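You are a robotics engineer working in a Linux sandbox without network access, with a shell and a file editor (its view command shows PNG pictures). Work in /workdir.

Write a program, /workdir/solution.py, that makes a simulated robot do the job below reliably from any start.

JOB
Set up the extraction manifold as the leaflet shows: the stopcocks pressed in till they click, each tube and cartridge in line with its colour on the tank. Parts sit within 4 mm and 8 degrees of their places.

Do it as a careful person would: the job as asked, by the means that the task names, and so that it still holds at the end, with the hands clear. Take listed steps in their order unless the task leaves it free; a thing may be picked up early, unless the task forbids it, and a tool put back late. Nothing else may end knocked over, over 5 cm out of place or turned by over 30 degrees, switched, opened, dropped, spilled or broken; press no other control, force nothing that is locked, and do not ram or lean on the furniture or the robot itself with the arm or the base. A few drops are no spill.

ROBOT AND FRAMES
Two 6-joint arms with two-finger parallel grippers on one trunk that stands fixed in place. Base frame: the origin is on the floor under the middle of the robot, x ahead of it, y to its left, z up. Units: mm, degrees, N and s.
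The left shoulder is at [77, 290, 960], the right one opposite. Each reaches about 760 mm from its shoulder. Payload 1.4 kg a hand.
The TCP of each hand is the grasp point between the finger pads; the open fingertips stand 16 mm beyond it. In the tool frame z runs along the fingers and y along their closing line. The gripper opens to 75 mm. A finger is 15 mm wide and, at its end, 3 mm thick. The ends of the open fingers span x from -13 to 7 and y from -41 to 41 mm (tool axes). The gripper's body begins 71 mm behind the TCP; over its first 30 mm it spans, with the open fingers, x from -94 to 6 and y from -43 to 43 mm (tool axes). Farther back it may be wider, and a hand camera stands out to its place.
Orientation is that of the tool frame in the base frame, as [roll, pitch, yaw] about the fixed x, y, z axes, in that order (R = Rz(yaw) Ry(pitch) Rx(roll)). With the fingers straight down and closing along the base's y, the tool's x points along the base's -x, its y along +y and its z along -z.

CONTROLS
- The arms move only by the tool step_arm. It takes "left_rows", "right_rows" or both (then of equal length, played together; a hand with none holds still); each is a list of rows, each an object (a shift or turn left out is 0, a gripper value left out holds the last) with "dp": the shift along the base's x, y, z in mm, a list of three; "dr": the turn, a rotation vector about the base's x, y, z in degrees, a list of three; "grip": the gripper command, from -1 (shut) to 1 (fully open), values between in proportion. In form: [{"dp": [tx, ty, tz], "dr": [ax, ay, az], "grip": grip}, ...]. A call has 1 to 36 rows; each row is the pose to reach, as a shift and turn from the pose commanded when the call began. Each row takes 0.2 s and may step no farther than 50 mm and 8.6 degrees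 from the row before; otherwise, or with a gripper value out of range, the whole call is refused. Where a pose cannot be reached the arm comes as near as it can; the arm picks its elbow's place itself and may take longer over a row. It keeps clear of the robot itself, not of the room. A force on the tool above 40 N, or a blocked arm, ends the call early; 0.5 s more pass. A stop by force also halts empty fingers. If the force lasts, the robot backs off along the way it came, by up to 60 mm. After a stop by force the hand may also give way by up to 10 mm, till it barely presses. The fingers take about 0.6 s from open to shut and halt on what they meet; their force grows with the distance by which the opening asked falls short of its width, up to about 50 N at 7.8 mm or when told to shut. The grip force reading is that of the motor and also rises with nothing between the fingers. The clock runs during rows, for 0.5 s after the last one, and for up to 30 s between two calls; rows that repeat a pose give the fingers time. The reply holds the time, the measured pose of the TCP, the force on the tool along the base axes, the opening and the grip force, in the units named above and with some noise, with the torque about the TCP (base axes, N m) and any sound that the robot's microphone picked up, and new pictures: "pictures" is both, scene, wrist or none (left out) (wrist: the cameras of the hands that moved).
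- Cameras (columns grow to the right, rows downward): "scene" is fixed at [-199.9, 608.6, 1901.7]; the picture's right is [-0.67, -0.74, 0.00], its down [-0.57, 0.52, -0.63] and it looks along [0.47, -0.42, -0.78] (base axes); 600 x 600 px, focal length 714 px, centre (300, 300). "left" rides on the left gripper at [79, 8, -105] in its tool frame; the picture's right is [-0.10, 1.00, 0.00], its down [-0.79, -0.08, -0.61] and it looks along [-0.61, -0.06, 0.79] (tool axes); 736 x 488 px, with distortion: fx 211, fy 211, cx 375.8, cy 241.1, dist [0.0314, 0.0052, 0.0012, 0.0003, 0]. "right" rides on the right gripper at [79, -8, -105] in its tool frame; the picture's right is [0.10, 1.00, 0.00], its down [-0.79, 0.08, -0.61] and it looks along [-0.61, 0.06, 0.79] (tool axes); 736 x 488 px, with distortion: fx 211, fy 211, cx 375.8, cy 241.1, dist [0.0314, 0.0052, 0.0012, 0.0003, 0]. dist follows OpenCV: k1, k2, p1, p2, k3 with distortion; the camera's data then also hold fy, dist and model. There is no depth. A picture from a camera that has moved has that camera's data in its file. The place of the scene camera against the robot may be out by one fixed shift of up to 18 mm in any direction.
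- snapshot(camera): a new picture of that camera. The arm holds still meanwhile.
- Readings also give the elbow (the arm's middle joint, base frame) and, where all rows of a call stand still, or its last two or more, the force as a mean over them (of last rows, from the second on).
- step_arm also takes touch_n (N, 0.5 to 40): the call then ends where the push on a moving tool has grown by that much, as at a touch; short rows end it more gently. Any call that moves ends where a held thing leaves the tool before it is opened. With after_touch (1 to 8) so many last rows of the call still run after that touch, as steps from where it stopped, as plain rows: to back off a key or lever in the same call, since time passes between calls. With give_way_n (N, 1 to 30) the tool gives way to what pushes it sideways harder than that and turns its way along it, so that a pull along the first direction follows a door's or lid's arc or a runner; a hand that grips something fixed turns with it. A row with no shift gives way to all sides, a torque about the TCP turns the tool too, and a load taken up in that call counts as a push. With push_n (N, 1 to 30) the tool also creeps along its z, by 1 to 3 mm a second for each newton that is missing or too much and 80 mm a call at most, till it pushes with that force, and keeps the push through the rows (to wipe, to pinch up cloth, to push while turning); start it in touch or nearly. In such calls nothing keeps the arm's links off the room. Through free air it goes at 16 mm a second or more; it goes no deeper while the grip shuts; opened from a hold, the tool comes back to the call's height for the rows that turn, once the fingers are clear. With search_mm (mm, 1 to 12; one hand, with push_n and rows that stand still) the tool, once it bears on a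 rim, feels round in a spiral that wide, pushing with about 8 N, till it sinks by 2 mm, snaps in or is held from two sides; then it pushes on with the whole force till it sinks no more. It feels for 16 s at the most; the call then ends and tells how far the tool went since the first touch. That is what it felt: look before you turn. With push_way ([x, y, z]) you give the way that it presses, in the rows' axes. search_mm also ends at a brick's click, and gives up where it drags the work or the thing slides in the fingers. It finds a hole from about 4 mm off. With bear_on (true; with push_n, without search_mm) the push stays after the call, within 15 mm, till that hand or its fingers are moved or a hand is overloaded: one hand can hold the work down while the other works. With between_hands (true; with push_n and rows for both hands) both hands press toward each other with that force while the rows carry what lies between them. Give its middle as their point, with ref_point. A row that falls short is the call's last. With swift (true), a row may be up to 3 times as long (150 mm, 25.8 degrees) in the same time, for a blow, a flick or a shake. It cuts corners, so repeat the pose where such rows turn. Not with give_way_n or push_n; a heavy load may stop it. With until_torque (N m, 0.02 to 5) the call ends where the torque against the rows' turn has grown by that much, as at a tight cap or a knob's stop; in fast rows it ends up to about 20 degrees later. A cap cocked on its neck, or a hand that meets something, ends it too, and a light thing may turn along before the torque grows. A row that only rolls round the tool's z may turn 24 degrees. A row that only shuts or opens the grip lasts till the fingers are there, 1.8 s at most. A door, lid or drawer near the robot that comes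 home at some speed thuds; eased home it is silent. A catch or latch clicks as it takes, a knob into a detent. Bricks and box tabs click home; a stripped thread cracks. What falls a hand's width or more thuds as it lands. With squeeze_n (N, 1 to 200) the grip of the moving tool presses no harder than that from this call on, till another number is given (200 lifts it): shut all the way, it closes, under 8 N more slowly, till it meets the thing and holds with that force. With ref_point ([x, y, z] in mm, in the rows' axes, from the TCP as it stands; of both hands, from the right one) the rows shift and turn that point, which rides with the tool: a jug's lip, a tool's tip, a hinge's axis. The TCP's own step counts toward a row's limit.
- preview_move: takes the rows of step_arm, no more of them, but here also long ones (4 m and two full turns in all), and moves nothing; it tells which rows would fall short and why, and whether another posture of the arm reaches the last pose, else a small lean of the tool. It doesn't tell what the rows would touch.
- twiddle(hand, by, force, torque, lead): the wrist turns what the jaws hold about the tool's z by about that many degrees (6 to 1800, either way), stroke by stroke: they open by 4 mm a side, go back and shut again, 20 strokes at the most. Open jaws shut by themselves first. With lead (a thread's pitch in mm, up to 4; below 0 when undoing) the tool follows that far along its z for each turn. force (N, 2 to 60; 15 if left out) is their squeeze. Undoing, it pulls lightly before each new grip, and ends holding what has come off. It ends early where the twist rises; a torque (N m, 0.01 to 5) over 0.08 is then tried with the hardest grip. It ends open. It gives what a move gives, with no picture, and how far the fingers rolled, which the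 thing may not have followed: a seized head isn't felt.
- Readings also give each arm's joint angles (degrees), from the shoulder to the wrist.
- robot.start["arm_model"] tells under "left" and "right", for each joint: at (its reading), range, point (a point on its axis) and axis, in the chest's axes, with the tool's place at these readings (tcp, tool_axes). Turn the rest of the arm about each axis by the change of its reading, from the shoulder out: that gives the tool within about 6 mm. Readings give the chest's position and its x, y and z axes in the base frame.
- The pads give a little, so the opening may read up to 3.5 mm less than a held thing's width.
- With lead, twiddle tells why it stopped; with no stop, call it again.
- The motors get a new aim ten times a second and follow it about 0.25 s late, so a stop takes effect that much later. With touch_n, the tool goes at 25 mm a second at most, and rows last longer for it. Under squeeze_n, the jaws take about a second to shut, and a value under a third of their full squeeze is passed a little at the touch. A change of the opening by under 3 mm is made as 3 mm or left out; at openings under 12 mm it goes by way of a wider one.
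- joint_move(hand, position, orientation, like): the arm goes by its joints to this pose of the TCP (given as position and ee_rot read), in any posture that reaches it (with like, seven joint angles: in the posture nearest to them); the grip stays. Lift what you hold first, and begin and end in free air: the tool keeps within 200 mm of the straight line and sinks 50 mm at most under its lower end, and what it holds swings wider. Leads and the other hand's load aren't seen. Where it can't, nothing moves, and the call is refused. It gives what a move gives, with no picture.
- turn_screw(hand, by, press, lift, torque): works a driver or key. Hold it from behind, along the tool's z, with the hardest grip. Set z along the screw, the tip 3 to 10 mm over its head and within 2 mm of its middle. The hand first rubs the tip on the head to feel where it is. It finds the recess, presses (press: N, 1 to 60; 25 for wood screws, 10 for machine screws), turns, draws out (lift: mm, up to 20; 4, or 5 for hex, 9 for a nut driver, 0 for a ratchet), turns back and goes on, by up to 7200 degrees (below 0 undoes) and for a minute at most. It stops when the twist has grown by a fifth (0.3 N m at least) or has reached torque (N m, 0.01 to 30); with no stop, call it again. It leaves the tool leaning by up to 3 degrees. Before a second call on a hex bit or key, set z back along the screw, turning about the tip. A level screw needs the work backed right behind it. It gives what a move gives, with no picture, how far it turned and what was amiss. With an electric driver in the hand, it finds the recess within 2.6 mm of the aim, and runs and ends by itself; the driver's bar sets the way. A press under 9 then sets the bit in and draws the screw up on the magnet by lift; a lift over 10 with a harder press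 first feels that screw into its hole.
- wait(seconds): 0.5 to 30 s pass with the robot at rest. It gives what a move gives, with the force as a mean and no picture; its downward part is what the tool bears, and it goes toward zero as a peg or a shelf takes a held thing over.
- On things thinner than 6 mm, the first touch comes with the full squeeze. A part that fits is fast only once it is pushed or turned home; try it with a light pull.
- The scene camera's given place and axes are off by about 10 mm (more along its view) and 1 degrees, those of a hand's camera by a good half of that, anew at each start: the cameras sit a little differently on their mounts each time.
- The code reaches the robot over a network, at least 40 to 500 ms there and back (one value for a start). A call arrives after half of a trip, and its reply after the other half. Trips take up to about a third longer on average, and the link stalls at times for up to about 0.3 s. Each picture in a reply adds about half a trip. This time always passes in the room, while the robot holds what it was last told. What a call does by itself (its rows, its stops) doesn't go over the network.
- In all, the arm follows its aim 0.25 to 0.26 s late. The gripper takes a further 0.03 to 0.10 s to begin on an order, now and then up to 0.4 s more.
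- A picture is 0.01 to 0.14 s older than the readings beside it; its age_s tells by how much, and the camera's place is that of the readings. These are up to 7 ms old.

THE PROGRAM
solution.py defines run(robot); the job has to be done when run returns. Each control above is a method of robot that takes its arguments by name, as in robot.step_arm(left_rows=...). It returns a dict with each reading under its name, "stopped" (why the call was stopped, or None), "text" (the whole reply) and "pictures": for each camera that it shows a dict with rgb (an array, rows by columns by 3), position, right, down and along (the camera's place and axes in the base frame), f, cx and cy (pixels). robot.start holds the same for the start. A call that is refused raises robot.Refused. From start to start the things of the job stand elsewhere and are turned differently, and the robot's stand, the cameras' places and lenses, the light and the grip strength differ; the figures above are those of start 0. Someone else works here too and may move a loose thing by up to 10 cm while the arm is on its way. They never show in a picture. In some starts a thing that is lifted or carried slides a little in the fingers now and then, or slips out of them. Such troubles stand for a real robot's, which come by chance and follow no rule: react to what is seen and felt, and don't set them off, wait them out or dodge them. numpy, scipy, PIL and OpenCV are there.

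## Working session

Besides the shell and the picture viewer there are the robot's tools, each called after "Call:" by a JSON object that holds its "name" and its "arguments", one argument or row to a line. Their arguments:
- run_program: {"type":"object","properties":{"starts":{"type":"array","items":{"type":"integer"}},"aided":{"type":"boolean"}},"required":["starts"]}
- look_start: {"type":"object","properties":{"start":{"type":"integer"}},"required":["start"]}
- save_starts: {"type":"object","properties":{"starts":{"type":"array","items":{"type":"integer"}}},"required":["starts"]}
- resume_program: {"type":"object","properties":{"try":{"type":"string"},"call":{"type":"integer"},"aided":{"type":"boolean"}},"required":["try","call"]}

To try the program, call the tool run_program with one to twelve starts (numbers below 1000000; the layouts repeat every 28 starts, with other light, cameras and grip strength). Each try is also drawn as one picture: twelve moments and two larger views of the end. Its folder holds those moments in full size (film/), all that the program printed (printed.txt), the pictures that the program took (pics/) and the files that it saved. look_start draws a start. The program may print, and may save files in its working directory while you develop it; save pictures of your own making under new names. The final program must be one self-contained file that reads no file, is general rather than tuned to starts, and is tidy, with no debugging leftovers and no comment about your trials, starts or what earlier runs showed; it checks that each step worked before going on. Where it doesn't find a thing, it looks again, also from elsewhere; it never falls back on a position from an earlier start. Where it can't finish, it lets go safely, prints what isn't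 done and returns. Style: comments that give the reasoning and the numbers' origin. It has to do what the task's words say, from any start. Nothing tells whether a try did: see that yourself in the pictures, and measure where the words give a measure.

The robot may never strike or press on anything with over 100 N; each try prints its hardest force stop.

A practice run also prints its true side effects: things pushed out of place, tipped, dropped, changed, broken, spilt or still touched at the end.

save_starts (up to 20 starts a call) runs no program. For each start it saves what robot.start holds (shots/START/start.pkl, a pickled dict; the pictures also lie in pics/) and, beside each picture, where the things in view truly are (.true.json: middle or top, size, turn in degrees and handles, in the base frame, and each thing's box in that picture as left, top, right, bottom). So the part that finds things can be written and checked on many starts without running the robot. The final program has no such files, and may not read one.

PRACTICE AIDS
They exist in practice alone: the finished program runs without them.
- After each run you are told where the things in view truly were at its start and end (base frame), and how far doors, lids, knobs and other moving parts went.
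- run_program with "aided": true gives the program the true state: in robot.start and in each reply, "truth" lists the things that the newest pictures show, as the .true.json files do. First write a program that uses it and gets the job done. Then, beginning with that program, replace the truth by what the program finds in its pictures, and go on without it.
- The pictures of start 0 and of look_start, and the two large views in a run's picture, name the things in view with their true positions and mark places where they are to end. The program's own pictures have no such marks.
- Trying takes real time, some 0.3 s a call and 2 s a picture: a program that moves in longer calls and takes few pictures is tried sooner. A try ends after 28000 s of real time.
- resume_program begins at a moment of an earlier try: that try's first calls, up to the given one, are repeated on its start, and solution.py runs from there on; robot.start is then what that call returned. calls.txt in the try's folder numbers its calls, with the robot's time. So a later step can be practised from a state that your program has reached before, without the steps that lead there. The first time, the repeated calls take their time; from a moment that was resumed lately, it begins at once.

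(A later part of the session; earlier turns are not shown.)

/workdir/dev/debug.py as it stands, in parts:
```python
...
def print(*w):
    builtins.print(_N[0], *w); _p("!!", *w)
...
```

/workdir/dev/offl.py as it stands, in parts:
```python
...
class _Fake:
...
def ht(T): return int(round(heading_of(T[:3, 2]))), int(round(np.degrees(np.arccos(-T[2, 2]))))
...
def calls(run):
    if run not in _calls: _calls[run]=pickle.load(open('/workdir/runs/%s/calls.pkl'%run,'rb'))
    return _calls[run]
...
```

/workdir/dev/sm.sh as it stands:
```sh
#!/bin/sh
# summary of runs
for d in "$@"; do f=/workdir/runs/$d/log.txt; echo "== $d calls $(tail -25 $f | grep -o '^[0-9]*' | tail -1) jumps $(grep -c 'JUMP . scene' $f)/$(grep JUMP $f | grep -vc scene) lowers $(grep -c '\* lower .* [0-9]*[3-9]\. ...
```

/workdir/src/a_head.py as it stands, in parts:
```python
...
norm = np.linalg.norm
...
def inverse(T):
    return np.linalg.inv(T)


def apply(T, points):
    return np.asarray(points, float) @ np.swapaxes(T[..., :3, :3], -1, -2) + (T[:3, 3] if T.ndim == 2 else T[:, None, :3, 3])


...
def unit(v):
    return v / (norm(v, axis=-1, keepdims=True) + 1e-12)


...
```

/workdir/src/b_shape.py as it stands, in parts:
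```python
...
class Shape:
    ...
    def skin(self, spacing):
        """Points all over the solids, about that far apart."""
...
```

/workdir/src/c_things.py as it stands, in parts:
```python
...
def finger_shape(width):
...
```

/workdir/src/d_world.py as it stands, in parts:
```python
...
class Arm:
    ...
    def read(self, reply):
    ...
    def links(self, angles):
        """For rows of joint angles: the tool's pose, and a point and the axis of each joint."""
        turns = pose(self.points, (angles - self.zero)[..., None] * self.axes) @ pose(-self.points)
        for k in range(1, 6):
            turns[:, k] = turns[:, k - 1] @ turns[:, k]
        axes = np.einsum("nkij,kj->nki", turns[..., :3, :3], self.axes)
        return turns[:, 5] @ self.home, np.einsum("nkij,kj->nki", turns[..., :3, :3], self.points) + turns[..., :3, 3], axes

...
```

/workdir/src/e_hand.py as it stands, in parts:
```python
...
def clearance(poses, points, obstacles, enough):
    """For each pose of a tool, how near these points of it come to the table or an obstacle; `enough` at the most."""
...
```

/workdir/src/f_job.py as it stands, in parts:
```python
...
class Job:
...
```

```bash
cd /workdir; dev/sm.sh 014_start20 014_start25 014_start26; grep -n '\* plan\|\* watch' runs/014_start20/log.txt | tail -22 | cut -c1-200
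```

```text
== 014_start20 calls 733 jumps 23/3 lowers 20  lid [-1.9  0.  -0.6  0.   0.2  0.5] rack [ 1.5 -0.3 -0.7 -0.  -0.3  0.3] real 1356 cpu 115
662 !! Setback: the stopcock does not go in
664 !! Setback: the stopcock is not where it should be
682 !! Setback: the stopcock is not found
699 !! Setback: the stopcock is not found
716 !! Setback: the stopcock is not found
733 !! Setback: the stopcock is not found
733 !! Given up: the stopcock is not found
733 !! Not done: part 9 of 20, a stopcock, is not in its place
733 !! Not done: part 10 of 20, a stopcock, is not in its place
733 !! Not done: part 11 of 20, a stopcock, is not in its place
733 !! Not done: part 12 of 20, a stopcock, is not in its place
733 !! Not done: part 13 of 20, a stopcock, is not in its place
733 !! Not done: part 14 of 20, a stopcock, is not in its place
733 !! Not done: part 15 of 20, a cartridge, is not in its place
733 !! Not done: part 16 of 20, a cartridge, is not in its place
733 !! Not done: part 17 of 20, a cartridge, is not in its place
733 !! Not done: part 18 of 20, a cartridge, is not in its place
733 !! Not done: part 19 of 20, a cartridge, is not in its place
733 !! Not done: part 20 of 20, a cartridge, is not in its place
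== 014_start25 calls 1020 jumps 49/12 lowers 22  lid [-1.6 -0.3 -0.6 -0.  -0.8  0.1] rack [-0.4  0.2 -0.6  0.1 -0.7  0.1] real 2134 cpu 213
450 !! Setback: the stopcock has not clicked
599 !! Setback: the stopcock has not clicked
== 014_start26 calls 942 jumps 49/1 lowers 20  lid [ 0.7 -1.  -1.1 -0.2 -0.3 -0.1] rack [ 1.5  1.2 -0.7  0.1 -0.6 -0.3] real 2222 cpu 182
414 !! Setback: the stopcock has not clicked
49:22 * plan rack 7 right (170, 50) spin 0.0 fall 0 room [8. 4.]
51:23 * watch left [427.1 137.7 978.5] (-30, 50)
104:70 * plan tube 14 left (30, 45) spin 50.0 fall 0 room [8.  1.4]
108:73 * watch right [ 445.5 -172.8  889.9] (-15, 50)
155:111 * plan tube 11 left (80, 35) spin 20.0 fall 0 room [8.  5.7]
157:112 * watch right [ 519.2 -161.9  900. ] (-1, 36)
201:150 * plan tube 12 left (80, 35) spin 10.0 fall 0 room [8.  6.1]
203:151 * watch right [ 530.1 -136.1  898.4] (1, 35)
247:190 * plan tube 9 left (90, 35) spin 20.0 fall 0 room [8. 8.]
249:191 * watch right [ 521.4 -114.1  924.8] (1, 35)
297:230 * plan tube 13 left (90, 35) spin 0.0 fall 0 room [8.  6.1]
299:231 * watch right [536.2 -85.9 930.8] (0, 35)
343:270 * plan tube 10 left (100, 40) spin 0.0 fall 6 room [8. 1.]
345:271 * watch right [549.6 -59.  926.7] (0, 35)
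388:309 * plan lid 8 left (90, 30) spin 0.0 fall 0 room [8. 8.]
390:310 * watch right [423.1 -29.2 978.8] (29, 49)
442:356 * plan stopcock 20 right (150, 60) spin 0.0 fall 0 room [4.6 7.9]
444:357 * watch left [612.1 264.4 949.5] (0, 35)
780:662 * plan stopcock 20 right (140, 60) spin 0.0 fall 0 room [4.6 7.9]
781:662 * watch left [611.5 264.6 948.7] (0, 35)
```

View /workdir/runs/014_start20/film.png

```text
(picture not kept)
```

```bash
cd /workdir; sed -n 442,560p runs/014_start20/log.txt | cut -c1-210
```

```text
356 * plan stopcock 20 right (150, 60) spin 0.0 fall 0 room [4.6 7.9]
357     step l 9 [ 64.9 211.4   7.4] [-0.2 -2.7 24.1]  -> [621.5, 264.7, 957.9] F [-0.7, 0.0, 0.1] w 31.4 0.1 
357 * watch left [612.1 264.4 949.5] (0, 35)
358     step r 16 [ -71.7 -346.9 -166.4] [ 3.7 -7.9 22.8]  -> [358.4, -371.3, 820.6] F [-0.9, 2.8, 0.5] w 26.1 0.1 
359   look r jump [-0.3  0.3  0.4] lid 1.00 stopc 0.53 cartr 1.00 
360     step r 4 [ 0.   0.5 -6.8] [ 0.2  0.2 -0. ]  -> [358.5, -369.7, 814.8] F [-0.4, 1.0, 1.3] w 26.1 0.0 
361     step r 3 [ 0.  -0.6 -2.7] [-0.  -0.1 -0.1]  -> [358.1, -369.7, 810.2] F [-0.9, 1.8, 0.3] w 26.1 0.0 
362     step r 5 [  0.3  -1.  -28.6] [-0.2 -0.2 -0.2]  -> [358.9, -371.0, 781.7] F [-0.4, 0.3, 2.3] w 26.1 0.0 
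363   look r jump [ 0.1  0.3 -0.2] cartrB 0.35 lid 1.00 stopc 0.42 cartr 0.94 
364     step r 2 [0. 0. 0.] [0. 0. 0.]  -> [358.9, -369.3, 782.3] F [-1.1, -0.3, -0.1] w 11.2 54.3 
365   look r jump [-0.  -0.2  0.3] cartrB 0.52 stopc 0.57 stopc* 0.32 cartr 0.97 held [ 0.  0. -0. -0.  0. -0.]
365 * pick stopcock 11.2 [-0.7 -1.6 -1.5 -0.2  0.2 -0.2]
366     step r 8 [ 0.3  0.2 45.6] [ 0. -0. -0.]  -> [360.4, -370.7, 827.2] F [0.3, 0.1, -1.2] w 11.2 53.6 
367   look r jump [-0.4  0.6 -0. ] cartrB 1.00 stopc 0.59 stopc* 0.23 cartr 0.94 held [ 0. -0. -0.  0.  0. -0.]
368     step r 5 [  0.2   0.9 121.1] [ 0. -0. -0.]  -> [360.7, -369.3, 947.4] F [0.3, 0.3, -1.4] w 11.2 54.1 
369     step r 23 [239.2 510.9   9.8] [  3.4  -0.1 -16.1]  -> [598.7, 141.1, 959.4] F [-4.9, -4.2, -1.1] w 11.2 53.9 
370     step r 1 [  1.2   1.  -19.6] [ 0.1  0.2 -0.1]  -> [598.1, 141.5, 935.5] F [5.8, 4.1, 0.0] w 11.2 54.0 
371   JUMP r scene [ 1. -1. -1.  0.  0.  0.]
371   look r jump [ 0.5 -1.3 -0.5] tube B 1.00 lid 0.88 stopc* 0.14 held [ 0. -0. -0.  0.  0. -0.]
372   JUMP l stopcock [ 1.7 -1.   2.   0.   0.   0. ]
372   look l jump [-0.5  0.2  0.7] tank 1.00 rack 0.27 lid 0.94 stopc* 0.78 held [ 2.1 -1.1  1.7  0.3  1.  -0.2]
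373     step r 4 [ 2.9  3.1 -6.3] [-0.5  0.7  0. ]  -> [603.2, 146.2, 935.8] F [-1.2, -1.9, -0.6] w 11.2 53.9 
374   JUMP r scene [ 1. -1.  0.  0.  0.  0.]
374   look r jump [ 0.5 -1.3  0.4] tube B 0.98 lid 0.89 stopc* 0.09 held [-0.1  0.  -0.  -0.  -0.  -0. ]
375   look l jump [-0.1  0.1  0. ] tank 1.00 rack 0.28 lid 0.91 stopc* 0.89 held [ 0.3 -0.  -0.1 -0.2  0.2 -0.2]
376     step r 3 [-1.7  0.4 -4.6] [-0.7  0.7  0.3]  -> [601.3, 145.9, 926.2] F [4.7, 3.4, 0.4] w 11.2 54.2 
377   JUMP r scene [ 0. -1. -2.  0.  0.  0.]
377   look r jump [ 0.2 -1.2 -1.7] tube B 1.00 lid 0.97 stopc* 0.09 held [-0. -0. -0.  0.  0.  0.]
378   look l jump [-0.  -0.   0.1] tank 1.00 rack 0.27 lid 0.93 stopc* 0.82 held [ 0.2  0.   0.2 -0.1  0.2 -0. ]
379     step r 4 [0.4 1.4 6.2] [ 0.3 -0.9  0.3]  -> [601.0, 146.9, 930.6] F [2.4, 2.5, -0.6] w 11.2 54.3 
380   look r jump [ 0.1 -0.4  0. ] tube B 1.00 lid 0.91 stopc* 0.09 held [-0.  0. -0.  0.  0.  0.]
381   look l jump [ 0. -0. -0.] tank 1.00 rack 0.30 lid 0.93 stopc* 0.83 held [ 0.   0.  -0.4 -0.2  0.2 -0.3]
382     step r 3 [ 0.5  0.2 -2.5] [-0.2 -0.2  0.2]  -> [602.9, 147.5, 933.1] F [-4.3, -2.5, 0.1] w 11.2 54.0 
383     step r 3 [-0.8 -0.6 -2.5] [-0.2  0.1  0.1]  -> [601.8, 146.1, 926.0] F [4.7, 4.2, 0.0] w 11.2 53.9 
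384     step r 3 [ 0.1  0.2 -2.5] [-0.1 -0.1  0.1]  -> [602.7, 146.9, 925.6] F [4.7, 4.8, 1.6] w 11.2 53.8 
385     step r 3 [-0.5 -0.5 -2.5] [-0.2  0.1  0.1]  -> [602.7, 147.4, 926.7] F [-4.6, -3.7, -0.5] w 11.2 54.1 
386     step r 3 [-0.5 -1.  -2.5] [-0.1  0.2  0. ]  -> [603.2, 147.2, 925.0] F [4.9, 4.2, 2.8] w 11.2 54.5 
387     step r 3 [-0.9 -1.  -2.5] [-0.2  0.3  0. ]  -> [602.9, 145.6, 924.1] F [-4.5, -3.2, -0.6] w 11.2 54.2 
388     step r 3 [0.  0.  4.5] [0. 0. 0.]  -> [602.0, 144.6, 926.0] F [-5.0, -3.4, 0.4] w 11.2 53.8 
388 * lower stopcock 3.0 [-0.2 -1.  10.7 -0.   0.  -0. ] [-5.7 -4.8 -0.5]
389   look r jump [-0.3  0.1  0.2] tube B 1.00 lid 0.99 stopc* 0.09 held [ 0.  0. -0.  0.  0. -0.]
390   look l jump [ 0.1 -0.  -0. ] tank 1.00 rack 0.23 lid 0.91 stopc* 0.82 held [ 0.   0.   0.4 -0.3 -0.2  0. ]
391     step r 1 [-0.  -0.1  4.6] [-0.  0.  0.]  -> [601.1, 143.8, 926.7] F [-2.5, -2.1, -0.7] w 11.2 54.4 
392   JUMP r scene [ 0.  0. -1.  0.  0.  0.]
392   look r jump [-0.1 -0.1 -1.1] tube B 1.00 lid 0.99 stopc* 0.09 held [ 0. -0.  0. -0. -0.  0.]
393   look l jump [ 0.  0. -0.] tank 1.00 rack 0.25 lid 0.92 stopc* 0.88 held [-0.   0.   0.1 -0.   0.3 -0.1]
394     step r 4 [1.3 1.9 4.7] [ 0.1 -0.6  0.1]  -> [602.1, 146.3, 934.2] F [-3.1, -2.5, -0.6] w 11.0 54.3 
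395   JUMP r scene [ 2. -1. -1.  0.  0.  0.]
395   look r jump [ 1.3 -1.3 -0.2] tube B 1.00 lid 0.91 stopc* 0.09 held [-0.  0. -0.  0.  0. -0.]
396   look l jump [ 0.  0. -0.] tank 1.00 rack 0.28 lid 0.94 stopc* 0.82 held [ 0.3 -0.1  0.  -0.1  0.1 -0. ]
397     step r 3 [-0.5  0.6 -2.5] [-0.1  0.  -0. ]  -> [600.4, 146.0, 929.0] F [0.1, -0.6, -0.3] w 11.0 54.5 
398     step r 3 [ 1.   0.7 -2.5] [ 0.1 -0.1 -0. ]  -> [602.1, 147.4, 930.7] F [-3.1, -2.8, 0.6] w 11.0 53.9 
399     step r 3 [-0.1 -0.5 -2.5] [-0.1  0.  -0.1]  -> [601.5, 147.2, 925.8] F [1.3, 1.8, 0.3] w 11.0 53.8 
400     step r 3 [ 0.5 -0.4 -2.5] [ 0.  -0.1 -0.1]  -> [603.4, 148.2, 925.0] F [3.1, 2.7, 1.2] w 11.0 54.0 
401     step r 3 [-0.9 -1.3 -2.5] [-0.1  0.1 -0. ]  -> [603.8, 146.7, 920.1] F [5.4, 5.2, -0.5] w 11.0 53.7 
402     step r 3 [-1.1 -0.3 -2.5] [-0.2  0.1  0. ]  -> [603.1, 147.1, 918.5] F [6.4, 4.5, -0.8] w 11.0 54.2 
403     step r 3 [-0.6 -0.7 -1.1] [-0.2  0.2 -0. ]  -> [602.1, 147.5, 917.8] F [6.7, 3.9, -0.6] w 11.0 54.2 
403 * lower stopcock 3.0 [ 0.1  1.6  3.1  0.6 -0.6  0.2] [6.3 5.1 0. ]
404   JUMP r scene [ 1.  0. -1.  0.  0.  0.]
404   look r jump [ 0.9  0.1 -1.4] tube B 1.00 lid 1.00 stopc* 0.27 held [ 0. -0.  0. -0.  0. -0.]
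405   look l jump [ 0.1  0.1 -0.1] tank 1.00 rack 0.22 lid 0.88 stopc* 0.75 held [-0.2  0.1  0.2 -0.1  0.1 -0. ]
406     step r 3 [-0.1 -0.2 14. ] [-0. -0. -0.]  -> [600.1, 146.1, 933.5] F [-4.5, -4.0, -0.5] w 11.0 54.2 
407   look r jump [-0.4  0.2  0.6] tube B 1.00 lid 0.86 stopc* 0.14 held [ 0.  -0.  -0.1 -0.  -0.   0. ]
408   look l jump [0.  0.1 0.3] tank 1.00 rack 0.24 lid 0.83 stopc* 0.82 held [-0.   0.  -0.2 -0.2  0.1 -0.2]
409     step r 3 [-0.2 -0.6 -2.5] [-0.2 -0.   0.2]  -> [598.5, 144.1, 926.3] F [3.5, 2.6, 0.1] w 11.0 54.3 
410     step r 3 [ 1.1  0.9 -2.5] [ 0.  -0.3  0.1]  -> [600.5, 144.8, 925.2] F [4.1, 4.5, 1.3] w 11.0 53.9 
411     step r 3 [-0.3  0.3 -2.5] [-0.  0.  0.]  -> [599.9, 145.6, 925.7] F [-4.5, -4.0, -1.3] w 11.0 53.6 
412     step r 3 [ 0.1 -0.2 -2.5] [ 0.1 -0.   0. ]  -> [600.2, 145.7, 924.3] F [-2.4, -1.1, 0.9] w 11.0 53.9 
413     step r 3 [-0.1 -0.3 -2.5] [ 0.1 -0.   0.1]  -> [602.1, 147.3, 923.3] F [3.3, 3.5, 1.3] w 11.0 53.8 
414     step r 3 [-1.5 -1.5 -2.5] [-0.2  0.3  0. ]  -> [601.5, 146.9, 920.9] F [6.6, 4.7, 0.0] w 11.0 54.1 
415     step r 3 [-1.1 -1.2 -2.6] [-0.3  0.4  0. ]  -> [601.7, 146.4, 921.5] F [1.6, 1.3, -0.3] w 11.0 53.6 
416     step r 3 [0.  0.  5.2] [0. 0. 0.]  -> [600.6, 145.2, 924.7] F [-1.2, -0.7, -0.2] w 11.0 53.9 
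416 * lower stopcock 3.0 [ 0.8  0.3 10.1  0.5 -0.8  0.3] [-1.6 -1.  -0.1]
417   JUMP r scene [ 0.  1. -1.  0.  0.  0.]
417   look r jump [-0.3  1.3 -0.5] tube B 0.98 lid 1.00 stopc* 0.14 held [ 0. -0. -0. -0. -0. -0.]
418   look l jump [-0.1 -0.  -0. ] tank 1.00 rack 0.25 lid 0.92 stopc* 0.82 held [ 0.3 -0.1  0.1 -0.4 -0.5 -0.2]
419     step r 2 [-0.1 -0.1  6.3] [0. 0. 0.]  -> [597.4, 142.4, 926.9] F [-4.8, -4.1, -0.5] w 11.0 53.9 
420   look r jump [-0.4  0.1  0.1] tube B 1.00 lid 0.91 stopc* 0.00 held [-0.  0. -0.  0.  0. -0.]
421   look l jump [0.1 0.  0. ] tank 1.00 rack 0.25 lid 0.90 stopc* 0.82 held [-0.1  0.1 -0.2  0.   0.3 -0. ]
422     step r 4 [1.7 2.9 4. ] [ 0.6 -1.   0.2]  -> [597.9, 145.2, 926.3] F [-2.8, -2.6, -1.2] w 11.0 54.1 
423   JUMP r scene [ 2. -2. -1.  0.  0.  0.]
423   look r jump [ 1.7 -2.1 -0.8] tube B 1.00 lid 1.00 stopc* 0.18 held [-0.  0. -0.  0.  0. -0.]
424   look l jump [ 0. -0. -0.] tank 1.00 rack 0.19 lid 0.89 stopc* 0.82 held [ 0.1 -0.   0.1 -0.1  0.1 -0. ]
425     step r 4 [-0.2  2.2  5. ] [ 0.3 -0.4  0.3]  -> [598.6, 146.0, 930.7] F [3.2, 3.3, 0.2] w 11.0 54.3 
426   look r jump [-0.  -0.  -0.6] tube B 1.00 lid 0.90 stopc* 0.14 held [ 0.  -0.   0.1  0.   0.   0. ]
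427   look l jump [-0.   0.1 -0.2] tank 1.00 rack 0.14 lid 0.89 stopc* 0.88 held [-0.1  0.  -0.2 -0.1  0.2 -0.1]
428     step r 3 [-0.   1.1 -2.5] [-0.1 -0.   0.1]  -> [598.3, 146.7, 929.1] F [2.5, 2.7, 0.3] w 11.0 53.6 
429     step r 3 [ 0.3  0.6 -2.5] [-0.1 -0.1  0.1]  -> [599.3, 149.7, 930.3] F [-4.7, -3.8, 0.1] w 11.0 53.7 
430     step r 3 [-0.4 -1.7 -2.5] [-0.2  0.2  0.1]  -> [599.2, 147.4, 925.3] F [-1.5, -1.0, -0.7] w 11.0 53.6 
431     step r 3 [-0.2 -0.1 -2.5] [-0.   0.1 -0. ]  -> [599.1, 147.4, 925.6] F [-4.3, -2.8, -1.1] w 11.0 54.1 
432     step r 3 [-0.1 -0.1 -2.5] [-0.   0.1 -0. ]  -> [600.2, 147.9, 924.4] F [0.9, 0.8, 0.1] w 11.0 53.8 
433     step r 3 [-0.8 -0.5 -2.5] [-0.1  0.2 -0. ]  -> [600.3, 148.7, 922.0] F [4.8, 3.6, -0.1] w 11.0 54.0 
434     step r 3 [-0.8 -1.1 -2.5] [-0.2  0.3 -0. ]  -> [600.6, 148.2, 920.7] F [4.9, 5.8, 0.6] w 11.0 53.7 
435     step r 3 [-1.  -0.8 -2.5] [-0.2  0.3 -0. ]  -> [600.0, 148.1, 921.8] F [-4.0, -1.5, -1.3] w 11.0 53.6 
436     step r 3 [0.  0.  5.9] [0. 0. 0.]  -> [596.4, 145.8, 924.0] F [-3.9, -3.6, 0.2] w 11.0 54.1 
436 * lower stopcock 3.0 [-3.2 -1.4  9.2 -0.4  0.3  0.1] [-5.  -4.5 -0.6]
437   look r jump [0.4 0.  0. ] tube B 1.00 lid 0.99 stopc* 0.14 held [ 0. -0.  0.  0.  0.  0.]
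438   look l jump [-0.1 -0.  -0.1] tank 1.00 rack 0.16 lid 0.91 stopc* 0.80 held [ 0.6 -0.3  0.4 -1.  -1.8 -0.4]
439     step r 2 [-0.  -0.1  6.4] [-0. -0. -0.]  -> [596.9, 145.2, 928.8] F [-6.2, -5.1, -0.1] w 11.0 53.9 
440   look r jump [-0.1  0.3 -0.2] tube B 1.00 lid 0.93 stopc* 0.00 held [ 0. -0.  0. -0. -0. -0.]
441   look l jump [ 0.  0. -0.] tank 1.00 rack 0.21 lid 0.89 stopc* 0.82 held [-0.1  0.1 -0.5  0.3  0.6 -0. ]
442     step r 4 [1.5 1.1 2.1] [ 1.4 -1.7  0.3]  -> [596.2, 143.8, 922.8] F [4.3, 4.5, 0.8] w 11.0 54.1 
443   JUMP r scene [-1.  0. -1.  0.  0.  0.]
443   look r jump [-0.2  0.1 -1.4] tube B 1.00 lid 1.00 stopc* 0.18 held [ 0.1 -0.   0.   0.  -0.   0. ]
444   look l jump [-0. -0. -0.] tank 1.00 rack 0.23 lid 0.88 stopc* 0.81 held [-0.1  0.1 -0.   0.   0.2 -0.1]
445     step r 5 [2.5 2.4 9.5] [ 0.7 -1.1  0.1]  -> [599.1, 147.8, 937.2] F [-1.7, -2.0, -0.2] w 11.0 54.3 
446   JUMP r scene [1. 0. 0. 0. 0. 0.]
446   look r jump [ 0.9 -0.2  0.5] tube B 1.00 lid 0.87 stopc* 0.18 held [-0.  0. -0. -0.  0. -0.]
447   look l jump [-0. -0. -0.] tank 1.00 rack 0.21 lid 0.90 stopc* 0.82 held [-0.1  0.1 -0.   0.1  0.4 -0.1]
448     step r 4 [-1.2 -1.1 -5.9] [-1.   0.8  0.1]  -> [598.5, 147.7, 934.8] F [-5.0, -4.4, -0.6] w 11.0 54.3 
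449   look r jump [ 0.2 -0.2  0.2] tube B 0.98 lid 0.89 stopc* 0.18 held [-0.  0. -0.  0.  0. -0.]
450   look l jump [ 0.  0. -0.] tank 1.00 rack 0.23 lid 0.92 stopc* 0.82 held [-0.1  0.1  0.1  0.1  0.3 -0.1]
451     step r 3 [-0.7 -0.6 -3.9] [-0.7  0.6  0.1]  -> [597.4, 147.1, 929.9] F [-3.3, -4.4, -0.5] w 11.0 54.3 
452   look r jump [ 0.2 -0.1 -0.2] tube B 0.98 lid 0.92 stopc* 0.09 held [ 0. -0.  0.  0.  0.  0.]
453   look l jump [-0.  0.  0.] tank 1.00 rack 0.21 lid 0.88 stopc* 0.81 held [ 0.1 -0.1  0.2 -0.1  0.2  0. ]
454     step r 3 [-0.4  0.1 -2.5] [-0.1 -0.  -0. ]  -> [597.7, 147.1, 927.6] F [-0.7, -0.2, 0.2] w 11.0 54.4 
455     step r 3 [-0.4  0.1 -2.5] [-0.1 -0.  -0. ]  -> [598.4, 147.6, 924.8] F [4.6, 3.5, 1.3] w 11.0 53.9 
456     step r 3 [-0.9 -0.3 -2.5] [-0.2  0.1 -0. ]  -> [597.8, 148.6, 924.3] F [0.9, 0.6, 1.3] w 11.0 53.8 
457     step r 3 [-0.4 -1.  -2.5] [-0.2  0.1 -0. ]  -> [598.0, 148.1, 924.1] F [4.9, 3.1, 3.0] w 11.0 54.3 
```

View /workdir/runs/014_start20/v0664.jpg

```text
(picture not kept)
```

```bash
cd /workdir/dev; export OMP_NUM_THREADS=1 OPENBLAS_NUM_THREADS=1; cat > t12.py <<'E'
from offl import *
from offl import _Fake
def segd(P,a,b):
    t=np.clip((P-a)@(b-a)/((b-a)@(b-a)+1e-9),0,1); return norm(P-a-t[:,None]*(b-a),axis=1)
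for run in sys.argv[1:]:
    start,cs=calls(run); job=Job(_Fake(start))
    if run==sys.argv[1]:
        h=job.right; T,P,A=h.links(h.angles[None]); print(P[0],A[0],T[0],sep='\n'); print(apply(inverse(T[0]),P[0]))
    out=[]
    for n,(name,k,rep) in enumerate(cs,1):
        g={}
        for h in job.hands:
            h.read(rep); T,P,A=h.links(h.angles[None]); g[h.name]=(T[0],P[0],h)
        row=[n]
        for a,b in (('left','right'),('right','left')):
            T,P,h=g[a]; T2,P2,h2=g[b]
            sk=apply(T,h.skin(h.width))
            row.append(min(segd(sk,P2[i],P2[i+1]).min() for i in range(1,5)))
        T,P,h=g['left']; T2,P2,h2=g['right']
        line=np.vstack([np.linspace(P[i],P[i+1],20) for i in range(1,5)])
        row.append(min(segd(line,P2[i],P2[i+1]).min() for i in range(1,5)))
        row.append(clearance(T[None],h.skin(h.width),[(h2.gripper.shape,T2),(finger_shape(h2.width),T2)],100)[0])
        out.append(row)
    out=np.array(out); print(run,' | '.join('%s %.0f @%d'%(nm,out[:,i+1].min(),out[out[:,i+1].argmin(),0]) for i,nm in enumerate(['Lhand-Rarm','Rhand-Larm','arm-arm','hand-hand'])), '| n<60:',out[:60,1:].min(0).round())
E
python t12.py $(cd ../runs; ls -d 011* 012* 014* | while read d; do [ -s $d/calls.pkl ] && echo $d; done)
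```

```text
[[  59.9  -299.9   919.2 ]
 [  77.   -310.2   960.1 ]
 [  97.86 -322.9  1222.98]
 [ 312.97 -453.2  1242.15]
 [ 346.82 -473.67 1168.12]
 [ 312.81 -453.44 1132.85]]
[[ 0.    0.    1.  ]
 [ 0.52  0.86  0.  ]
 [ 0.52  0.86  0.  ]
 [ 0.52  0.86  0.  ]
 [-0.86  0.52  0.  ]
 [-0.   -0.01 -1.  ]]
[[  -1.      0.     -0.    268.38]
 [   0.      1.     -0.01 -454.05]
 [   0.     -0.01   -1.   1001.96]
 [   0.      0.      0.      1.  ]]
[[ 208.46  154.26   82.62]
 [ 191.49  143.75   41.72]
 [ 171.57  129.55 -221.16]
 [ -43.71   -0.47 -240.35]
 [ -77.87  -20.45 -166.33]
 [ -43.95   -0.07 -131.05]]
011_start0 Lhand-Rarm 75 @314 | Rhand-Larm 80 @313 | arm-arm 125 @559 | hand-hand 21 @559 | n<60: [168. 164. 232.  70.]
011_start10 Lhand-Rarm 52 @646 | Rhand-Larm 74 @766 | arm-arm 133 @203 | hand-hand -1 @646 | n<60: [158. 169. 224.  78.]
011_start11 Lhand-Rarm 47 @702 | Rhand-Larm 49 @598 | arm-arm 118 @598 | hand-hand -4 @869 | n<60: [120. 115. 151.  46.]
011_start12 Lhand-Rarm 175 @135 | Rhand-Larm 152 @75 | arm-arm 231 @261 | hand-hand 53 @66 | n<60: [177. 153. 232.  53.]
011_start13 Lhand-Rarm 34 @886 | Rhand-Larm 28 @238 | arm-arm 91 @238 | hand-hand -7 @238 | n<60: [160. 160. 208.  76.]
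011_start2 Lhand-Rarm 88 @204 | Rhand-Larm 58 @867 | arm-arm 135 @867 | hand-hand 16 @777 | n<60: [168. 129. 216.  56.]
011_start3 Lhand-Rarm 35 @930 | Rhand-Larm 60 @805 | arm-arm 129 @930 | hand-hand -2 @883 | n<60: [134. 128. 189.  46.]
011_start5 Lhand-Rarm 58 @558 | Rhand-Larm 44 @560 | arm-arm 99 @559 | hand-hand -9 @559 | n<60: [128. 172. 219.  68.]
011_start6 Lhand-Rarm 49 @892 | Rhand-Larm 49 @579 | arm-arm 126 @579 | hand-hand -7 @856 | n<60: [171. 161. 230.  69.]
011_start7 Lhand-Rarm 69 @284 | Rhand-Larm 52 @193 | arm-arm 135 @193 | hand-hand 17 @775 | n<60: [166. 173. 232.  82.]
011_start8 Lhand-Rarm 164 @388 | Rhand-Larm 155 @394 | arm-arm 209 @567 | hand-hand 67 @257 | n<60: [166. 159. 213.  70.]
011_start9 Lhand-Rarm 79 @545 | Rhand-Larm 55 @547 | arm-arm 122 @646 | hand-hand -2 @546 | n<60: [137. 100. 184.  29.]
012_start12 Lhand-Rarm 74 @72 | Rhand-Larm 46 @731 | arm-arm 112 @158 | hand-hand -2 @535 | n<60: [ 75. 135. 170.  33.]
012_start14 Lhand-Rarm 82 @180 | Rhand-Larm 72 @923 | arm-arm 136 @998 | hand-hand 9 @961 | n<60: [123. 169. 215.  58.]
014_start20 Lhand-Rarm 76 @152 | Rhand-Larm 93 @484 | arm-arm 136 @151 | hand-hand 16 @151 | n<60: [133. 174. 233.  75.]
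014_start25 Lhand-Rarm 83 @78 | Rhand-Larm 54 @863 | arm-arm 104 @177 | hand-hand 10 @688 | n<60: [ 93. 135. 181.  33.]
014_start26 Lhand-Rarm 61 @57 | Rhand-Larm 50 @752 | arm-arm 122 @203 | hand-hand 6 @557 | n<60: [ 61. 121. 157.  22.]
```

```bash
cd /workdir; sed -n 40,110p runs/014_start25/log.txt | cut -c1-190; grep '\* plan\|\* watch\|\* press' runs/014_start26/log.txt | sed -n 15,45p | cut -c1-150
```

```text
19 * search l tank True [517.7  62.8 740.1] -88.0
19   look l jump [-0.7 -1.6 -0.5] finge 0.83 
20     step l 5 [-72.2  73.1  70.5] [ -0.6   5.9 -14.5]  -> [413.5, 339.6, 1000.8] F [3.1, -0.9, 0.4] w 75.0 0.0 
20 * plan rack 7 right (110, 40) spin 0.0 fall 0 room [8. 4.]
21     step l 8 [ -17.5 -193.4  -22.6] [ -5.9 -19.2 -30.4]  -> [392.8, 147.1, 977.1] F [0.9, -1.3, 1.4] w 75.0 0.1 
21 * watch left [379.8 142.4 976.3] (-30, 49)
22     step r 9 [ 184.4   61.8 -109. ] [  0.8 -10.2  14. ]  -> [608.6, -263.9, 905.7] F [-4.8, -0.3, 0.1] w 27.6 0.0 
23   JUMP r scene [ 1. -3.  0.  0.  0.  0.]
23   look r jump [ 0.7 -2.7  0.2] cartrB 1.00 rack 0.88 
24     step r 4 [-0.9  1.3 -6.3] [-0.   0.2 -0.1]  -> [607.6, -261.4, 899.1] F [1.1, -0.7, 1.0] w 27.6 0.0 
25     step r 3 [ 0.3 -0.7 -1.9] [-0.   0.1 -0.2]  -> [608.4, -261.8, 896.6] F [-2.9, -1.0, -0.1] w 27.6 0.2 
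26     step r 5 [  0.   -0.9 -29.5] [-0.  -0.1 -0.3]  -> [608.6, -262.1, 868.9] F [-0.4, 0.0, 1.8] w 27.6 0.0 
27   JUMP r scene [ 1. -1.  0.  0.  0.  0.]
27   look r jump [ 0.9 -0.9  0.1] cartrB 1.00 rack 0.95 
28     step r 3 [-0.6 -0.2 -1.9] [-0.  -0.  -0.2]  -> [607.8, -262.7, 866.6] F [-1.2, -0.2, 0.9] w 27.6 0.0 
29     step r 2 [0. 0. 0.] [0. 0. 0.]  -> [607.6, -262.7, 865.0] F [1.9, -0.5, 2.1] w 13.1 51.0 
30   JUMP r scene [ 1.  1. -1.  0.  0.  0.]
30   look r jump [0.6 0.2 0.1] cartrB 1.00 rack* 0.98 cartr 0.90 held [0.  0.2 0.6 0.6 0.1 0.1]
30 * pick rack 13.1 [-0.5 -0.3  1.6  0.1 -0.6 -0. ]
31     step r 8 [-0.7 -0.1 45.3] [-0. -0. -0.]  -> [605.3, -263.3, 904.4] F [-0.6, 0.6, -3.2] w 13.1 50.8 
32   look r jump [-0.1 -0.6 -1. ] cartrB 1.00 rack* 0.92 held [ 0.  -0.3  0.2 -0.1 -0.1  0. ]
33     step r 4 [-2.1 -0.3 96.2] [-0. -0. -0.]  -> [603.6, -264.2, 1001.5] F [-4.1, 0.4, -3.5] w 13.1 50.6 
34     step r 14 [-85.2 347.3   2.6] [3.4 1.1 9.4]  -> [516.9, 83.8, 1003.3] F [-4.5, -4.2, -3.5] w 13.1 50.9 
35   JUMP r scene [-6.  1. -3.  0.  0.  0.]
35   look r jump [-6.2 -1.  -2. ] tank 0.41 rack* 0.78 lid 0.94 tube 0.64 held [-0.1  0.1  0.1  0.1  0.1 -0. ]
36   look l jump [0.2 0.3 0.6] finge 0.44 tank 0.98 tube B 1.00 rack* 0.64 tube 0.97 stopc 0.77 cartr 0.07 held [ 0.  0. -0.  0.  0.  0.]
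37     step r 5 [ 6.9  0.2 -9.5] [ 0.   0.3 -0.6]  -> [524.8, 83.5, 996.1] F [-1.5, -1.4, -3.1] w 13.1 51.1 
38   JUMP r scene [-4. -2. -1.  0.  0.  0.]
38   look r jump [-3.7 -1.5 -1.6] tank 0.66 rack* 0.78 lid 0.90 tube 0.79 held [-0.1  0.1  0.1  0.   0.   0.1]
39   look l jump [ 0.1 -0.   0. ] finge 0.46 tank 0.98 tube B 1.00 rack* 0.70 tube 0.97 stopc 0.68 cartr 0.12 held [-0.   0.1 -0.1 -0.  -0.   0. ]
40     step r 3 [0.5 2.3 1.5] [ 0.4 -0.2 -0. ]  -> [526.6, 85.9, 999.4] F [-3.9, -3.9, -3.4] w 13.1 51.1 
41   JUMP r scene [-2. -2.  0.  0.  0.  0.]
41   look r jump [-2.1 -1.9 -0.5] tank 0.63 rack* 0.79 lid 0.93 tube 0.82 held [-0.  -0.  -0.2  0.   0.   0. ]
42   look l jump [ 0.1 -0.   0. ] finge 0.41 tank 0.99 tube B 1.00 rack* 0.65 tube 0.97 stopc 0.68 cartr 0.19 held [-0.   0.1 -0.1 -0.  -0.   0. ]
43     step r 3 [-1.2  1.1 -1.2] [-0.2  0.2  0.1]  -> [525.2, 87.4, 998.7] F [-3.7, -3.4, -4.6] w 13.1 51.1 
44   look r jump [ 0.2 -1.2 -0.7] tank 0.53 rack* 0.77 lid 0.90 tube 0.73 held [ 0.2 -0.2  0.1 -0.   0.  -0. ]
45   look l jump [ 0.1  0.2 -0. ] finge 0.40 tank 0.99 tube B 1.00 rack* 0.59 tube 0.97 stopc 0.91 cartr 0.12 held [ 0.   0.  -0.   0.1  0.   0. ]
46     step r 3 [-1.3  0.7 -0.4] [0.1 0.1 0.1]  -> [523.0, 86.6, 992.8] F [5.0, 3.7, -0.3] w 13.1 50.8 
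47   JUMP r scene [-1. -1. -3.  0.  0.  0.]
47   look r jump [-0.9 -1.7 -2.5] tank 0.72 rack* 0.81 lid 0.92 tube 0.75 held [ 0.1 -0.3  0.4 -0.1 -0.1  0. ]
48   look l jump [ 0.1 -0.1 -0.1] finge 0.47 tank 0.98 tube B 1.00 rack* 0.65 tube 0.97 stopc 0.86 cartr 0.19 held [ 0. -0.  0.  0. -0.  0.]
49     step r 4 [0.8 2.  6.8] [ 0.8 -0.8  0.2]  -> [524.8, 88.8, 1005.0] F [-3.7, -3.5, -2.8] w 13.1 50.9 
50     step r 3 [-1.9 -1.3 -2.1] [-0.2  0.2 -0. ]  -> [521.5, 86.2, 998.1] F [4.8, 5.2, 0.6] w 13.1 50.9 
51     step r 3 [ 0.3  0.6 -2. ] [ 0.1 -0.1  0. ]  -> [521.6, 86.4, 995.3] F [5.7, 4.4, 0.6] w 13.1 51.3 
52     step r 3 [ 0.1  0.4 -2.1] [ 0.1 -0.2  0. ]  -> [521.9, 86.9, 993.3] F [4.3, 4.1, 0.9] w 13.1 51.0 
53     step r 3 [-0.5 -0.2 -2.2] [ 0.  -0.1 -0. ]  -> [521.5, 86.7, 991.1] F [3.2, 3.0, 0.4] w 13.1 50.6 
54     step r 3 [-0.3 -0.1 -2.2] [ 0.  -0.1 -0. ]  -> [520.7, 86.6, 989.7] F [5.2, 4.8, -0.3] w 13.1 51.0 
55     step r 3 [ 0.1 -0.2 -2.3] [-0.  -0.1  0.1]  -> [521.2, 87.2, 987.0] F [5.0, 4.5, 0.1] w 13.1 50.8 
56     step r 3 [-0.7 -0.9 -2.4] [-0.2  0.1 -0. ]  -> [519.9, 86.5, 984.2] F [5.1, 3.4, 1.2] w 13.1 50.5 
57     step r 3 [ 0.1 -0.4 -2.5] [-0.2  0.1  0. ]  -> [521.8, 86.9, 987.0] F [-4.4, -4.0, -2.4] w 13.1 50.8 
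58     step r 3 [0.  0.  4.5] [0. 0. 0.]  -> [522.0, 86.8, 991.6] F [-3.9, -4.3, -3.0] w 13.1 51.2 
58 * lower rack 3.0 [  3.2   2.1 121.4   0.6  -0.6  -0.1] [-4.7 -4.4 -3.5]
59   JUMP r scene [-2.  1. -1.  0.  0.  0.]
59   look r jump [-2.3  0.2 -0.5] tank 0.68 rack* 0.78 lid 0.91 tube 0.84 held [ 0.   0.5 -0.   0.2  0.1  0. ]
60   look l jump [ 0.1 -0.1  0. ] finge 0.47 tank 0.99 tube B 1.00 rack* 0.71 tube 0.97 stopc 0.86 cartr 0.17 held [ 0.  0. -0. -0. -0. -0.]
61     step r 1 [-0.1 -0.2  4.4] [0. 0. 0.]  -> [521.5, 86.5, 995.5] F [-2.4, -2.9, -1.4] w 13.1 51.5 
62   look r jump [-0.5 -0.3 -0.3] tank 0.67 rack* 0.77 lid 0.90 tube 0.82 held [-0.   0.   0.1 -0.  -0.  -0. ]
63   look l jump [-0. -0.  0.] finge 0.54 tank 0.98 tube B 1.00 rack* 0.65 tube 0.97 stopc 0.77 cartr 0.17 held [ 0.   0.1 -0.   0.   0.   0. ]
64     step r 3 [ 0.  -0.5  0.4] [-0.7  0.8  0.2]  -> [521.2, 86.7, 995.7] F [-3.7, -4.5, -3.7] w 13.1 51.0 
65   look r jump [-0.6 -0.7 -0.6] tank 0.73 rack* 0.77 lid 0.89 tube 0.81 held [-0.1  0.   0.1  0.  -0.  -0.1]
66   look l jump [ 0.1  0.  -0. ] finge 0.56 tank 0.98 tube B 1.00 rack* 0.60 tube 0.97 stopc 0.82 cartr 0.06 held [ 0.   0.1 -0.   0.1  0.   0. ]
67     step r 3 [ 0.3 -0.1 -2.3] [-0.   0.1  0.1]  -> [520.9, 85.7, 990.7] F [3.4, 2.0, 0.0] w 13.1 51.2 
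68     step r 3 [ 0.6  0.8 -2.2] [ 0.1 -0.1  0.1]  -> [521.1, 86.4, 987.4] F [3.8, 3.2, -0.5] w 13.1 50.9 
69     step r 3 [ 0.3  0.4 -2.2] [ 0.2 -0.1  0.1]  -> [522.7, 86.4, 985.2] F [4.6, 4.4, -0.4] w 13.1 50.6 
70     step r 3 [-1.   0.3 -2.3] [ 0.2 -0.   0. ]  -> [522.3, 86.7, 982.8] F [5.6, 5.2, 0.2] w 13.1 50.9 
71     step r 3 [-0.9  0.1 -2.4] [ 0.2 -0.  -0. ]  -> [521.6, 86.4, 980.8] F [5.1, 5.5, 0.1] w 13.1 50.9 
72     step r 5 [ -0.5   0.4 -11.9] [ 0.1 -0.  -0. ]  -> [519.6, 87.1, 968.5] F [0.4, 0.0, -3.3] w 13.1 51.2 
73     step r 5 [  0.7  -0.  -11.9] [ 0.1  0.  -0.1]  -> [520.2, 86.3, 956.3] F [0.7, 1.1, -1.7] w 13.1 51.0 
74     step r 5 [  0.2   0.6 -11.9] [ 0.   0.  -0.1]  -> [520.7, 86.5, 944.7] F [4.4, 1.8, -0.8] w 13.1 51.0 
75     step r 5 [ -0.2   0.6 -12. ] [ 0.   0.  -0.1]  -> [520.5, 87.1, 932.8] F [3.7, 4.5, -1.4] w 13.1 50.8 
76     step r 5 [ -0.1   0.3 -12. ] [ 0.1 -0.  -0.1]  -> [520.0, 87.8, 920.4] F [3.6, 3.4, -1.1] w 13.1 50.8 
321 * plan lid 8 left (80, 35) spin 0.0 fall 0 room [8. 8.]
322 * watch right [411.7 -43.  977.5] (30, 49)
360 * plan stopcock 20 right (120, 50) spin 0.0 fall 0 room [6.6 7.2]
361 * watch left [529.5 292.8 970.9] (1, 35)
410 * press False 23.3 [1.9 2.4 3.7]
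414 * plan stopcock 20 left (70, 25) spin 0.0 fall 0 room [8.  7.1]
416 * watch right [492.2  45.7 973.9] (60, 50)
444 * press True 25.4 [-0.5  0.7 -0.6]
448 * plan stopcock 19 right (110, 45) spin 0.0 fall 0 room [6.4 7. ]
449 * watch left [569.5 262.8 968. ] (-14, 34)
499 * press True 19.8 [2.3 3.7 2.1]
503 * plan stopcock 18 right (110, 40) spin 0.0 fall 0 room [6.3 6.3]
504 * watch left [570.6 230.4 970.7] (-15, 35)
551 * press True 21.0 [-5.1 -3.3 -1. ]
555 * plan stopcock 17 right (110, 35) spin 0.0 fall 0 room [6.4 6.9]
558 * watch left [571.  164.2 964.3] (-15, 34)
604 * press True 21.1 [-0.1  0.4 -1.2]
608 * plan stopcock 16 right (110, 30) spin 0.0 fall 0 room [6.4 7. ]
609 * watch left [574.  133.9 972.4] (-15, 35)
659 * press True 25.6 [3.8 1.9 2.1]
663 * plan stopcock 15 right (110, 25) spin 0.0 fall 0 room [6.5 7.1]
665 * watch left [574.9 104.  966.8] (-15, 35)
707 * press True 24.1 [-5.2 -1.5 -2.4]
711 * plan cartridge 23 right (130, 55) spin -30.0 fall 0 room [8. 8.]
712 * watch left [571.  233.  957.2] (0, 50)
751 * plan cartridge 26 right (150, 55) spin -70.0 fall 0 room [8.  5.8]
752 * watch left [505.9 221.  972.4] (14, 50)
790 * plan cartridge 21 right (150, 50) spin -50.0 fall 0 room [8.  5.7]
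791 * watch left [508.9 195.7 970.3] (15, 50)
827 * plan cartridge 24 right (120, 40) spin -30.0 fall 0 room [8. 8.]
828 * watch left [471.3 149.5 985.9] (15, 49)
```

```bash
cd /workdir/dev; export OMP_NUM_THREADS=1 OPENBLAS_NUM_THREADS=1; cat > t13.py <<'E'
from offl import *
from offl import _Fake
import re
allr=[]
for run in sys.argv[1:]:
    start,cs=calls(run); job=Job(_Fake(start))
    for n,(name,k,rep) in enumerate(cs,1):
        if 'pictures' in k: continue
        hn='left' if 'left_rows' in k else 'right'; h=job.left if hn=='left' else job.right
        prev=cs[n-2][2] if n>1 else start
        h.read(rep); T,P,A=h.links(h.angles[None]); P=P[0]
        u,v=P[2]-P[1],P[3]-P[2]; ax=A[0][2]; u-=ax*(u@ax); v-=ax*(v@ax)
        bend=np.degrees(np.arccos(unit(u)@unit(v)))
        dp=np.array(k[hn+'_rows'][-1]['dp']); got=np.array(rep[hn+'_position'])-prev[hn+'_position']
        allr.append((bend,h.angles[2],norm(rep[hn+'_force']),norm(dp),norm(got-dp),len(k[hn+'_rows']),'grip' in k[hn+'_rows'][0],norm(u+v)))
a=np.array(allr,float)
small=(a[:,3]<4)&(a[:,3]>1)&(a[:,5]==3)&(a[:,6]==0)
for lo,hi in zip([0,10,15,20,25,30,35,40,50,60,80],[10,15,20,25,30,35,40,50,60,80,180]):
    m=(a[:,0]>=lo)&(a[:,0]<hi); s=m&small
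    if s.sum(): print(lo,hi,'n',m.sum(),'q3 %.0f'%a[m,1].mean(),'span %.0f'%a[m,7].mean(),'F med %.1f max %.1f'%(np.median(a[s,2]),a[s,2].max()),'miss med %.1f p90 %.1f'%(np.median(a[s,4]),np.percentile(a[s,4],90)))
E
python t13.py $(cd ../runs; ls -d 011* 012* 014* | while read d; do [ -s $d/calls.pkl ] && echo $d; done)
cat > t14.py <<'E'
from offl import *
from offl import _Fake
run=sys.argv[1]; start,cs=calls(run); job=Job(_Fake(start))
for n in map(int,sys.argv[2:]):
    rep=cs[n-1][2]
    for h in job.hands: h.read(rep)
    print(n,job.left.angles,job.right.angles,job.left.reading[:3,3],ht(job.left.reading),job.right.reading[:3,3],ht(job.right.reading))
E
python t14.py 014_start25 35 46 57 70 76;python t14.py 014_start20 371 385 403; python t14.py 014_start26 530 537 545 555 556 557 558; sed -n '/^55[1-9] /p' ../runs/014_start26/log.txt | cut -c1-170
```

```text
0 10 n 350 q3 18 span 516 F med 2.5 max 4.6 miss med 2.4 p90 5.0
10 15 n 77 q3 27 span 513 F med 4.1 max 5.7 miss med 1.5 p90 4.6
15 20 n 115 q3 32 span 510 F med 5.0 max 7.0 miss med 1.9 p90 5.5
20 25 n 236 q3 37 span 506 F med 5.3 max 7.9 miss med 1.7 p90 3.8
25 30 n 666 q3 42 span 501 F med 4.9 max 9.5 miss med 1.5 p90 4.1
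30 35 n 1238 q3 47 span 495 F med 4.5 max 8.6 miss med 1.5 p90 3.2
35 40 n 1477 q3 51 span 489 F med 4.0 max 8.6 miss med 1.3 p90 3.0
40 50 n 2060 q3 58 span 478 F med 3.1 max 7.3 miss med 1.3 p90 2.8
50 60 n 1121 q3 68 span 459 F med 2.0 max 6.5 miss med 1.0 p90 2.0
60 80 n 798 q3 83 span 424 F med 1.6 max 5.4 miss med 0.9 p90 1.9
80 180 n 2411 q3 126 span 284 F med 1.7 max 18.4 miss med 1.0 p90 1.8
35 [ 22.9 -11.8 127.4  15.2  86.1   0. ] [ 41.9  48.9  37.9  49.1 101.2  18.1] [392.6 147.3 976.3] (-28, 49) [ 516.9   84.5 1005.5] (26, 45)
46 [ 22.9 -11.8 127.4  15.1  86.1   0. ] [ 41.7  53.2  32.3  51.9 101.6  18.8] [392.7 147.3 976.4] (-28, 49) [523.   86.6 992.8] (25, 44)
57 [ 22.9 -11.8 127.4  15.1  86.1   0. ] [ 41.8  48.1  44.1  43.3 101.4  18.8] [392.8 147.3 976.5] (-28, 49) [521.8  86.9 987. ] (26, 46)
70 [ 22.9 -11.8 127.4  15.1  86.1   0. ] [ 41.7  50.1  40.7  45.9 101.4  18.4] [392.8 147.2 976.6] (-28, 49) [522.3  86.7 982.8] (25, 44)
76 [ 22.9 -11.8 127.4  15.1  86.1   0. ] [ 41.9  47.5  59.9  29.  101.1  18.6] [392.9 147.2 976.6] (-28, 49) [520.   87.8 920.4] (26, 45)
371 [ 3.8 42.4 57.  42.7 92.2  4.8] [39.9 62.2 40.1 15.8 92.8  2.2] [621.8 265.1 957.7] (0, 38) [598.8 142.1 937.7] (37, 62)
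385 [ 3.8 42.4 57.  42.7 92.2  4.8] [40.1 66.5 33.8 18.4 92.9  1.5] [621.7 265.1 957.5] (0, 38) [602.7 147.4 926.7] (37, 61)
403 [ 3.8 42.4 57.  42.7 92.2  4.8] [40.2 65.5 38.  14.8 92.9  1.2] [621.6 264.8 957.4] (0, 38) [602.1 147.5 917.8] (37, 62)
530 [ 5.8 37.  62.7 50.5 86.  -5.3] [40.6 58.3 36.7 44.3 98.5 14.5] [568.6 241.  958.8] (-14, 30) [538.   92.  926.7] (28, 41)
537 [ 5.8 37.  62.7 50.5 86.  -5.3] [40.8 56.5 41.4 40.8 98.9 14.7] [568.7 241.  958.8] (-14, 30) [537.2  92.  923. ] (27, 42)
545 [ 5.8 37.  62.7 50.5 86.  -5.3] [40.8 56.7 42.  40.9 98.9 14.5] [568.7 241.1 958.8] (-14, 30) [535.2  90.3 917.2] (27, 41)
555 [ 5.8 37.  62.7 50.5 86.  -5.3] [41.6 48.8 49.7 41.1 99.4 14.9] [568.8 241.1 958.9] (-14, 30) [513.8  81.7 946.7] (27, 41)
556 [ 5.7 39.2 50.4 60.1 86.  -5.3] [41.6 48.8 49.7 41.1 99.4 14.9] [571.1 241.  997.1] (-14, 31) [513.8  81.7 946.8] (27, 41)
557 [13.1 45.1 40.1 64.6 90.   1. ] [41.6 48.7 49.7 41.1 99.4 14.9] [574.9 178.8 996.9] (-13, 30) [513.8  81.7 946.9] (27, 41)
558 [13.6 41.8 55.3 53.8 90.9  1.8] [41.6 48.7 49.7 41.1 99.4 14.9] [570.4 177.7 954.5] (-12, 29) [513.7  81.7 946.9] (27, 41)
551     step r 13 [53.4 39.2 56.2] [ 11.1 -14.8  -1.1]  -> [537.2, 92.2, 920.7] F [-5.1, -3.3, -1.0] w 11.4 56.4 
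551 * press True 21.0 [-5.1 -3.3 -1. ]
552     step r 2 [0. 0. 0.] [0. 0. 0.]  -> [538.0, 92.1, 921.0] F [-4.7, -3.8, -0.6] w 19.5 0.1 
553     step r 7 [-22.7  -9.9  31.2] [ 0.   0.1 -0. ]  -> [513.9, 81.7, 946.6] F [3.5, 4.1, 1.2] w 19.5 0.1 
553 * release lid [ 0.5 -0.6 -1.2 -0.1 -0.2 -0.2] rack [ 1.4  1.2 -0.8  0.1 -0.6 -0.3] real 1270 cpu 102
554   JUMP r scene [ 0. -2. -2.  0.  0.  0.]
554   look r jump [-0.1 -1.7 -1.7] tank 1.00 tube B 1.00 rack 0.26 lid 0.90 stopc 0.86 
555   look l jump [-0.1 -0.  -0.2] tube B 0.97 rack 0.28 lid 0.94 stopc 0.64 
555 * plan stopcock 17 right (110, 35) spin 0.0 fall 0 room [6.4 6.9]
556     step l 2 [-0.1  0.1 35.9] [ 0. -0.  0.]  -> [571.1, 241.0, 997.1] F [-5.0, 0.6, -2.8] w 19.5 0.0 
557     step l 3 [  2.8 -63.7  -2. ] [0.5 0.2 0.5]  -> [574.9, 178.8, 996.9] F [-0.1, -0.2, 1.4] w 19.5 0.2 
558     step l 2 [ -0.9  -1.7 -36.9] [ 0.2 -0.   0.4]  -> [570.4, 177.7, 954.5] F [1.3, -0.4, -1.0] w 19.5 0.0 
558 * watch left [571.  164.2 964.3] (-15, 34)
559     step r 1 [-0.1 -0.6 21.1] [-0. -0. -0.]  -> [515.2, 82.0, 973.1] F [-4.2, -5.2, -1.4] w 19.5 0.0 
```

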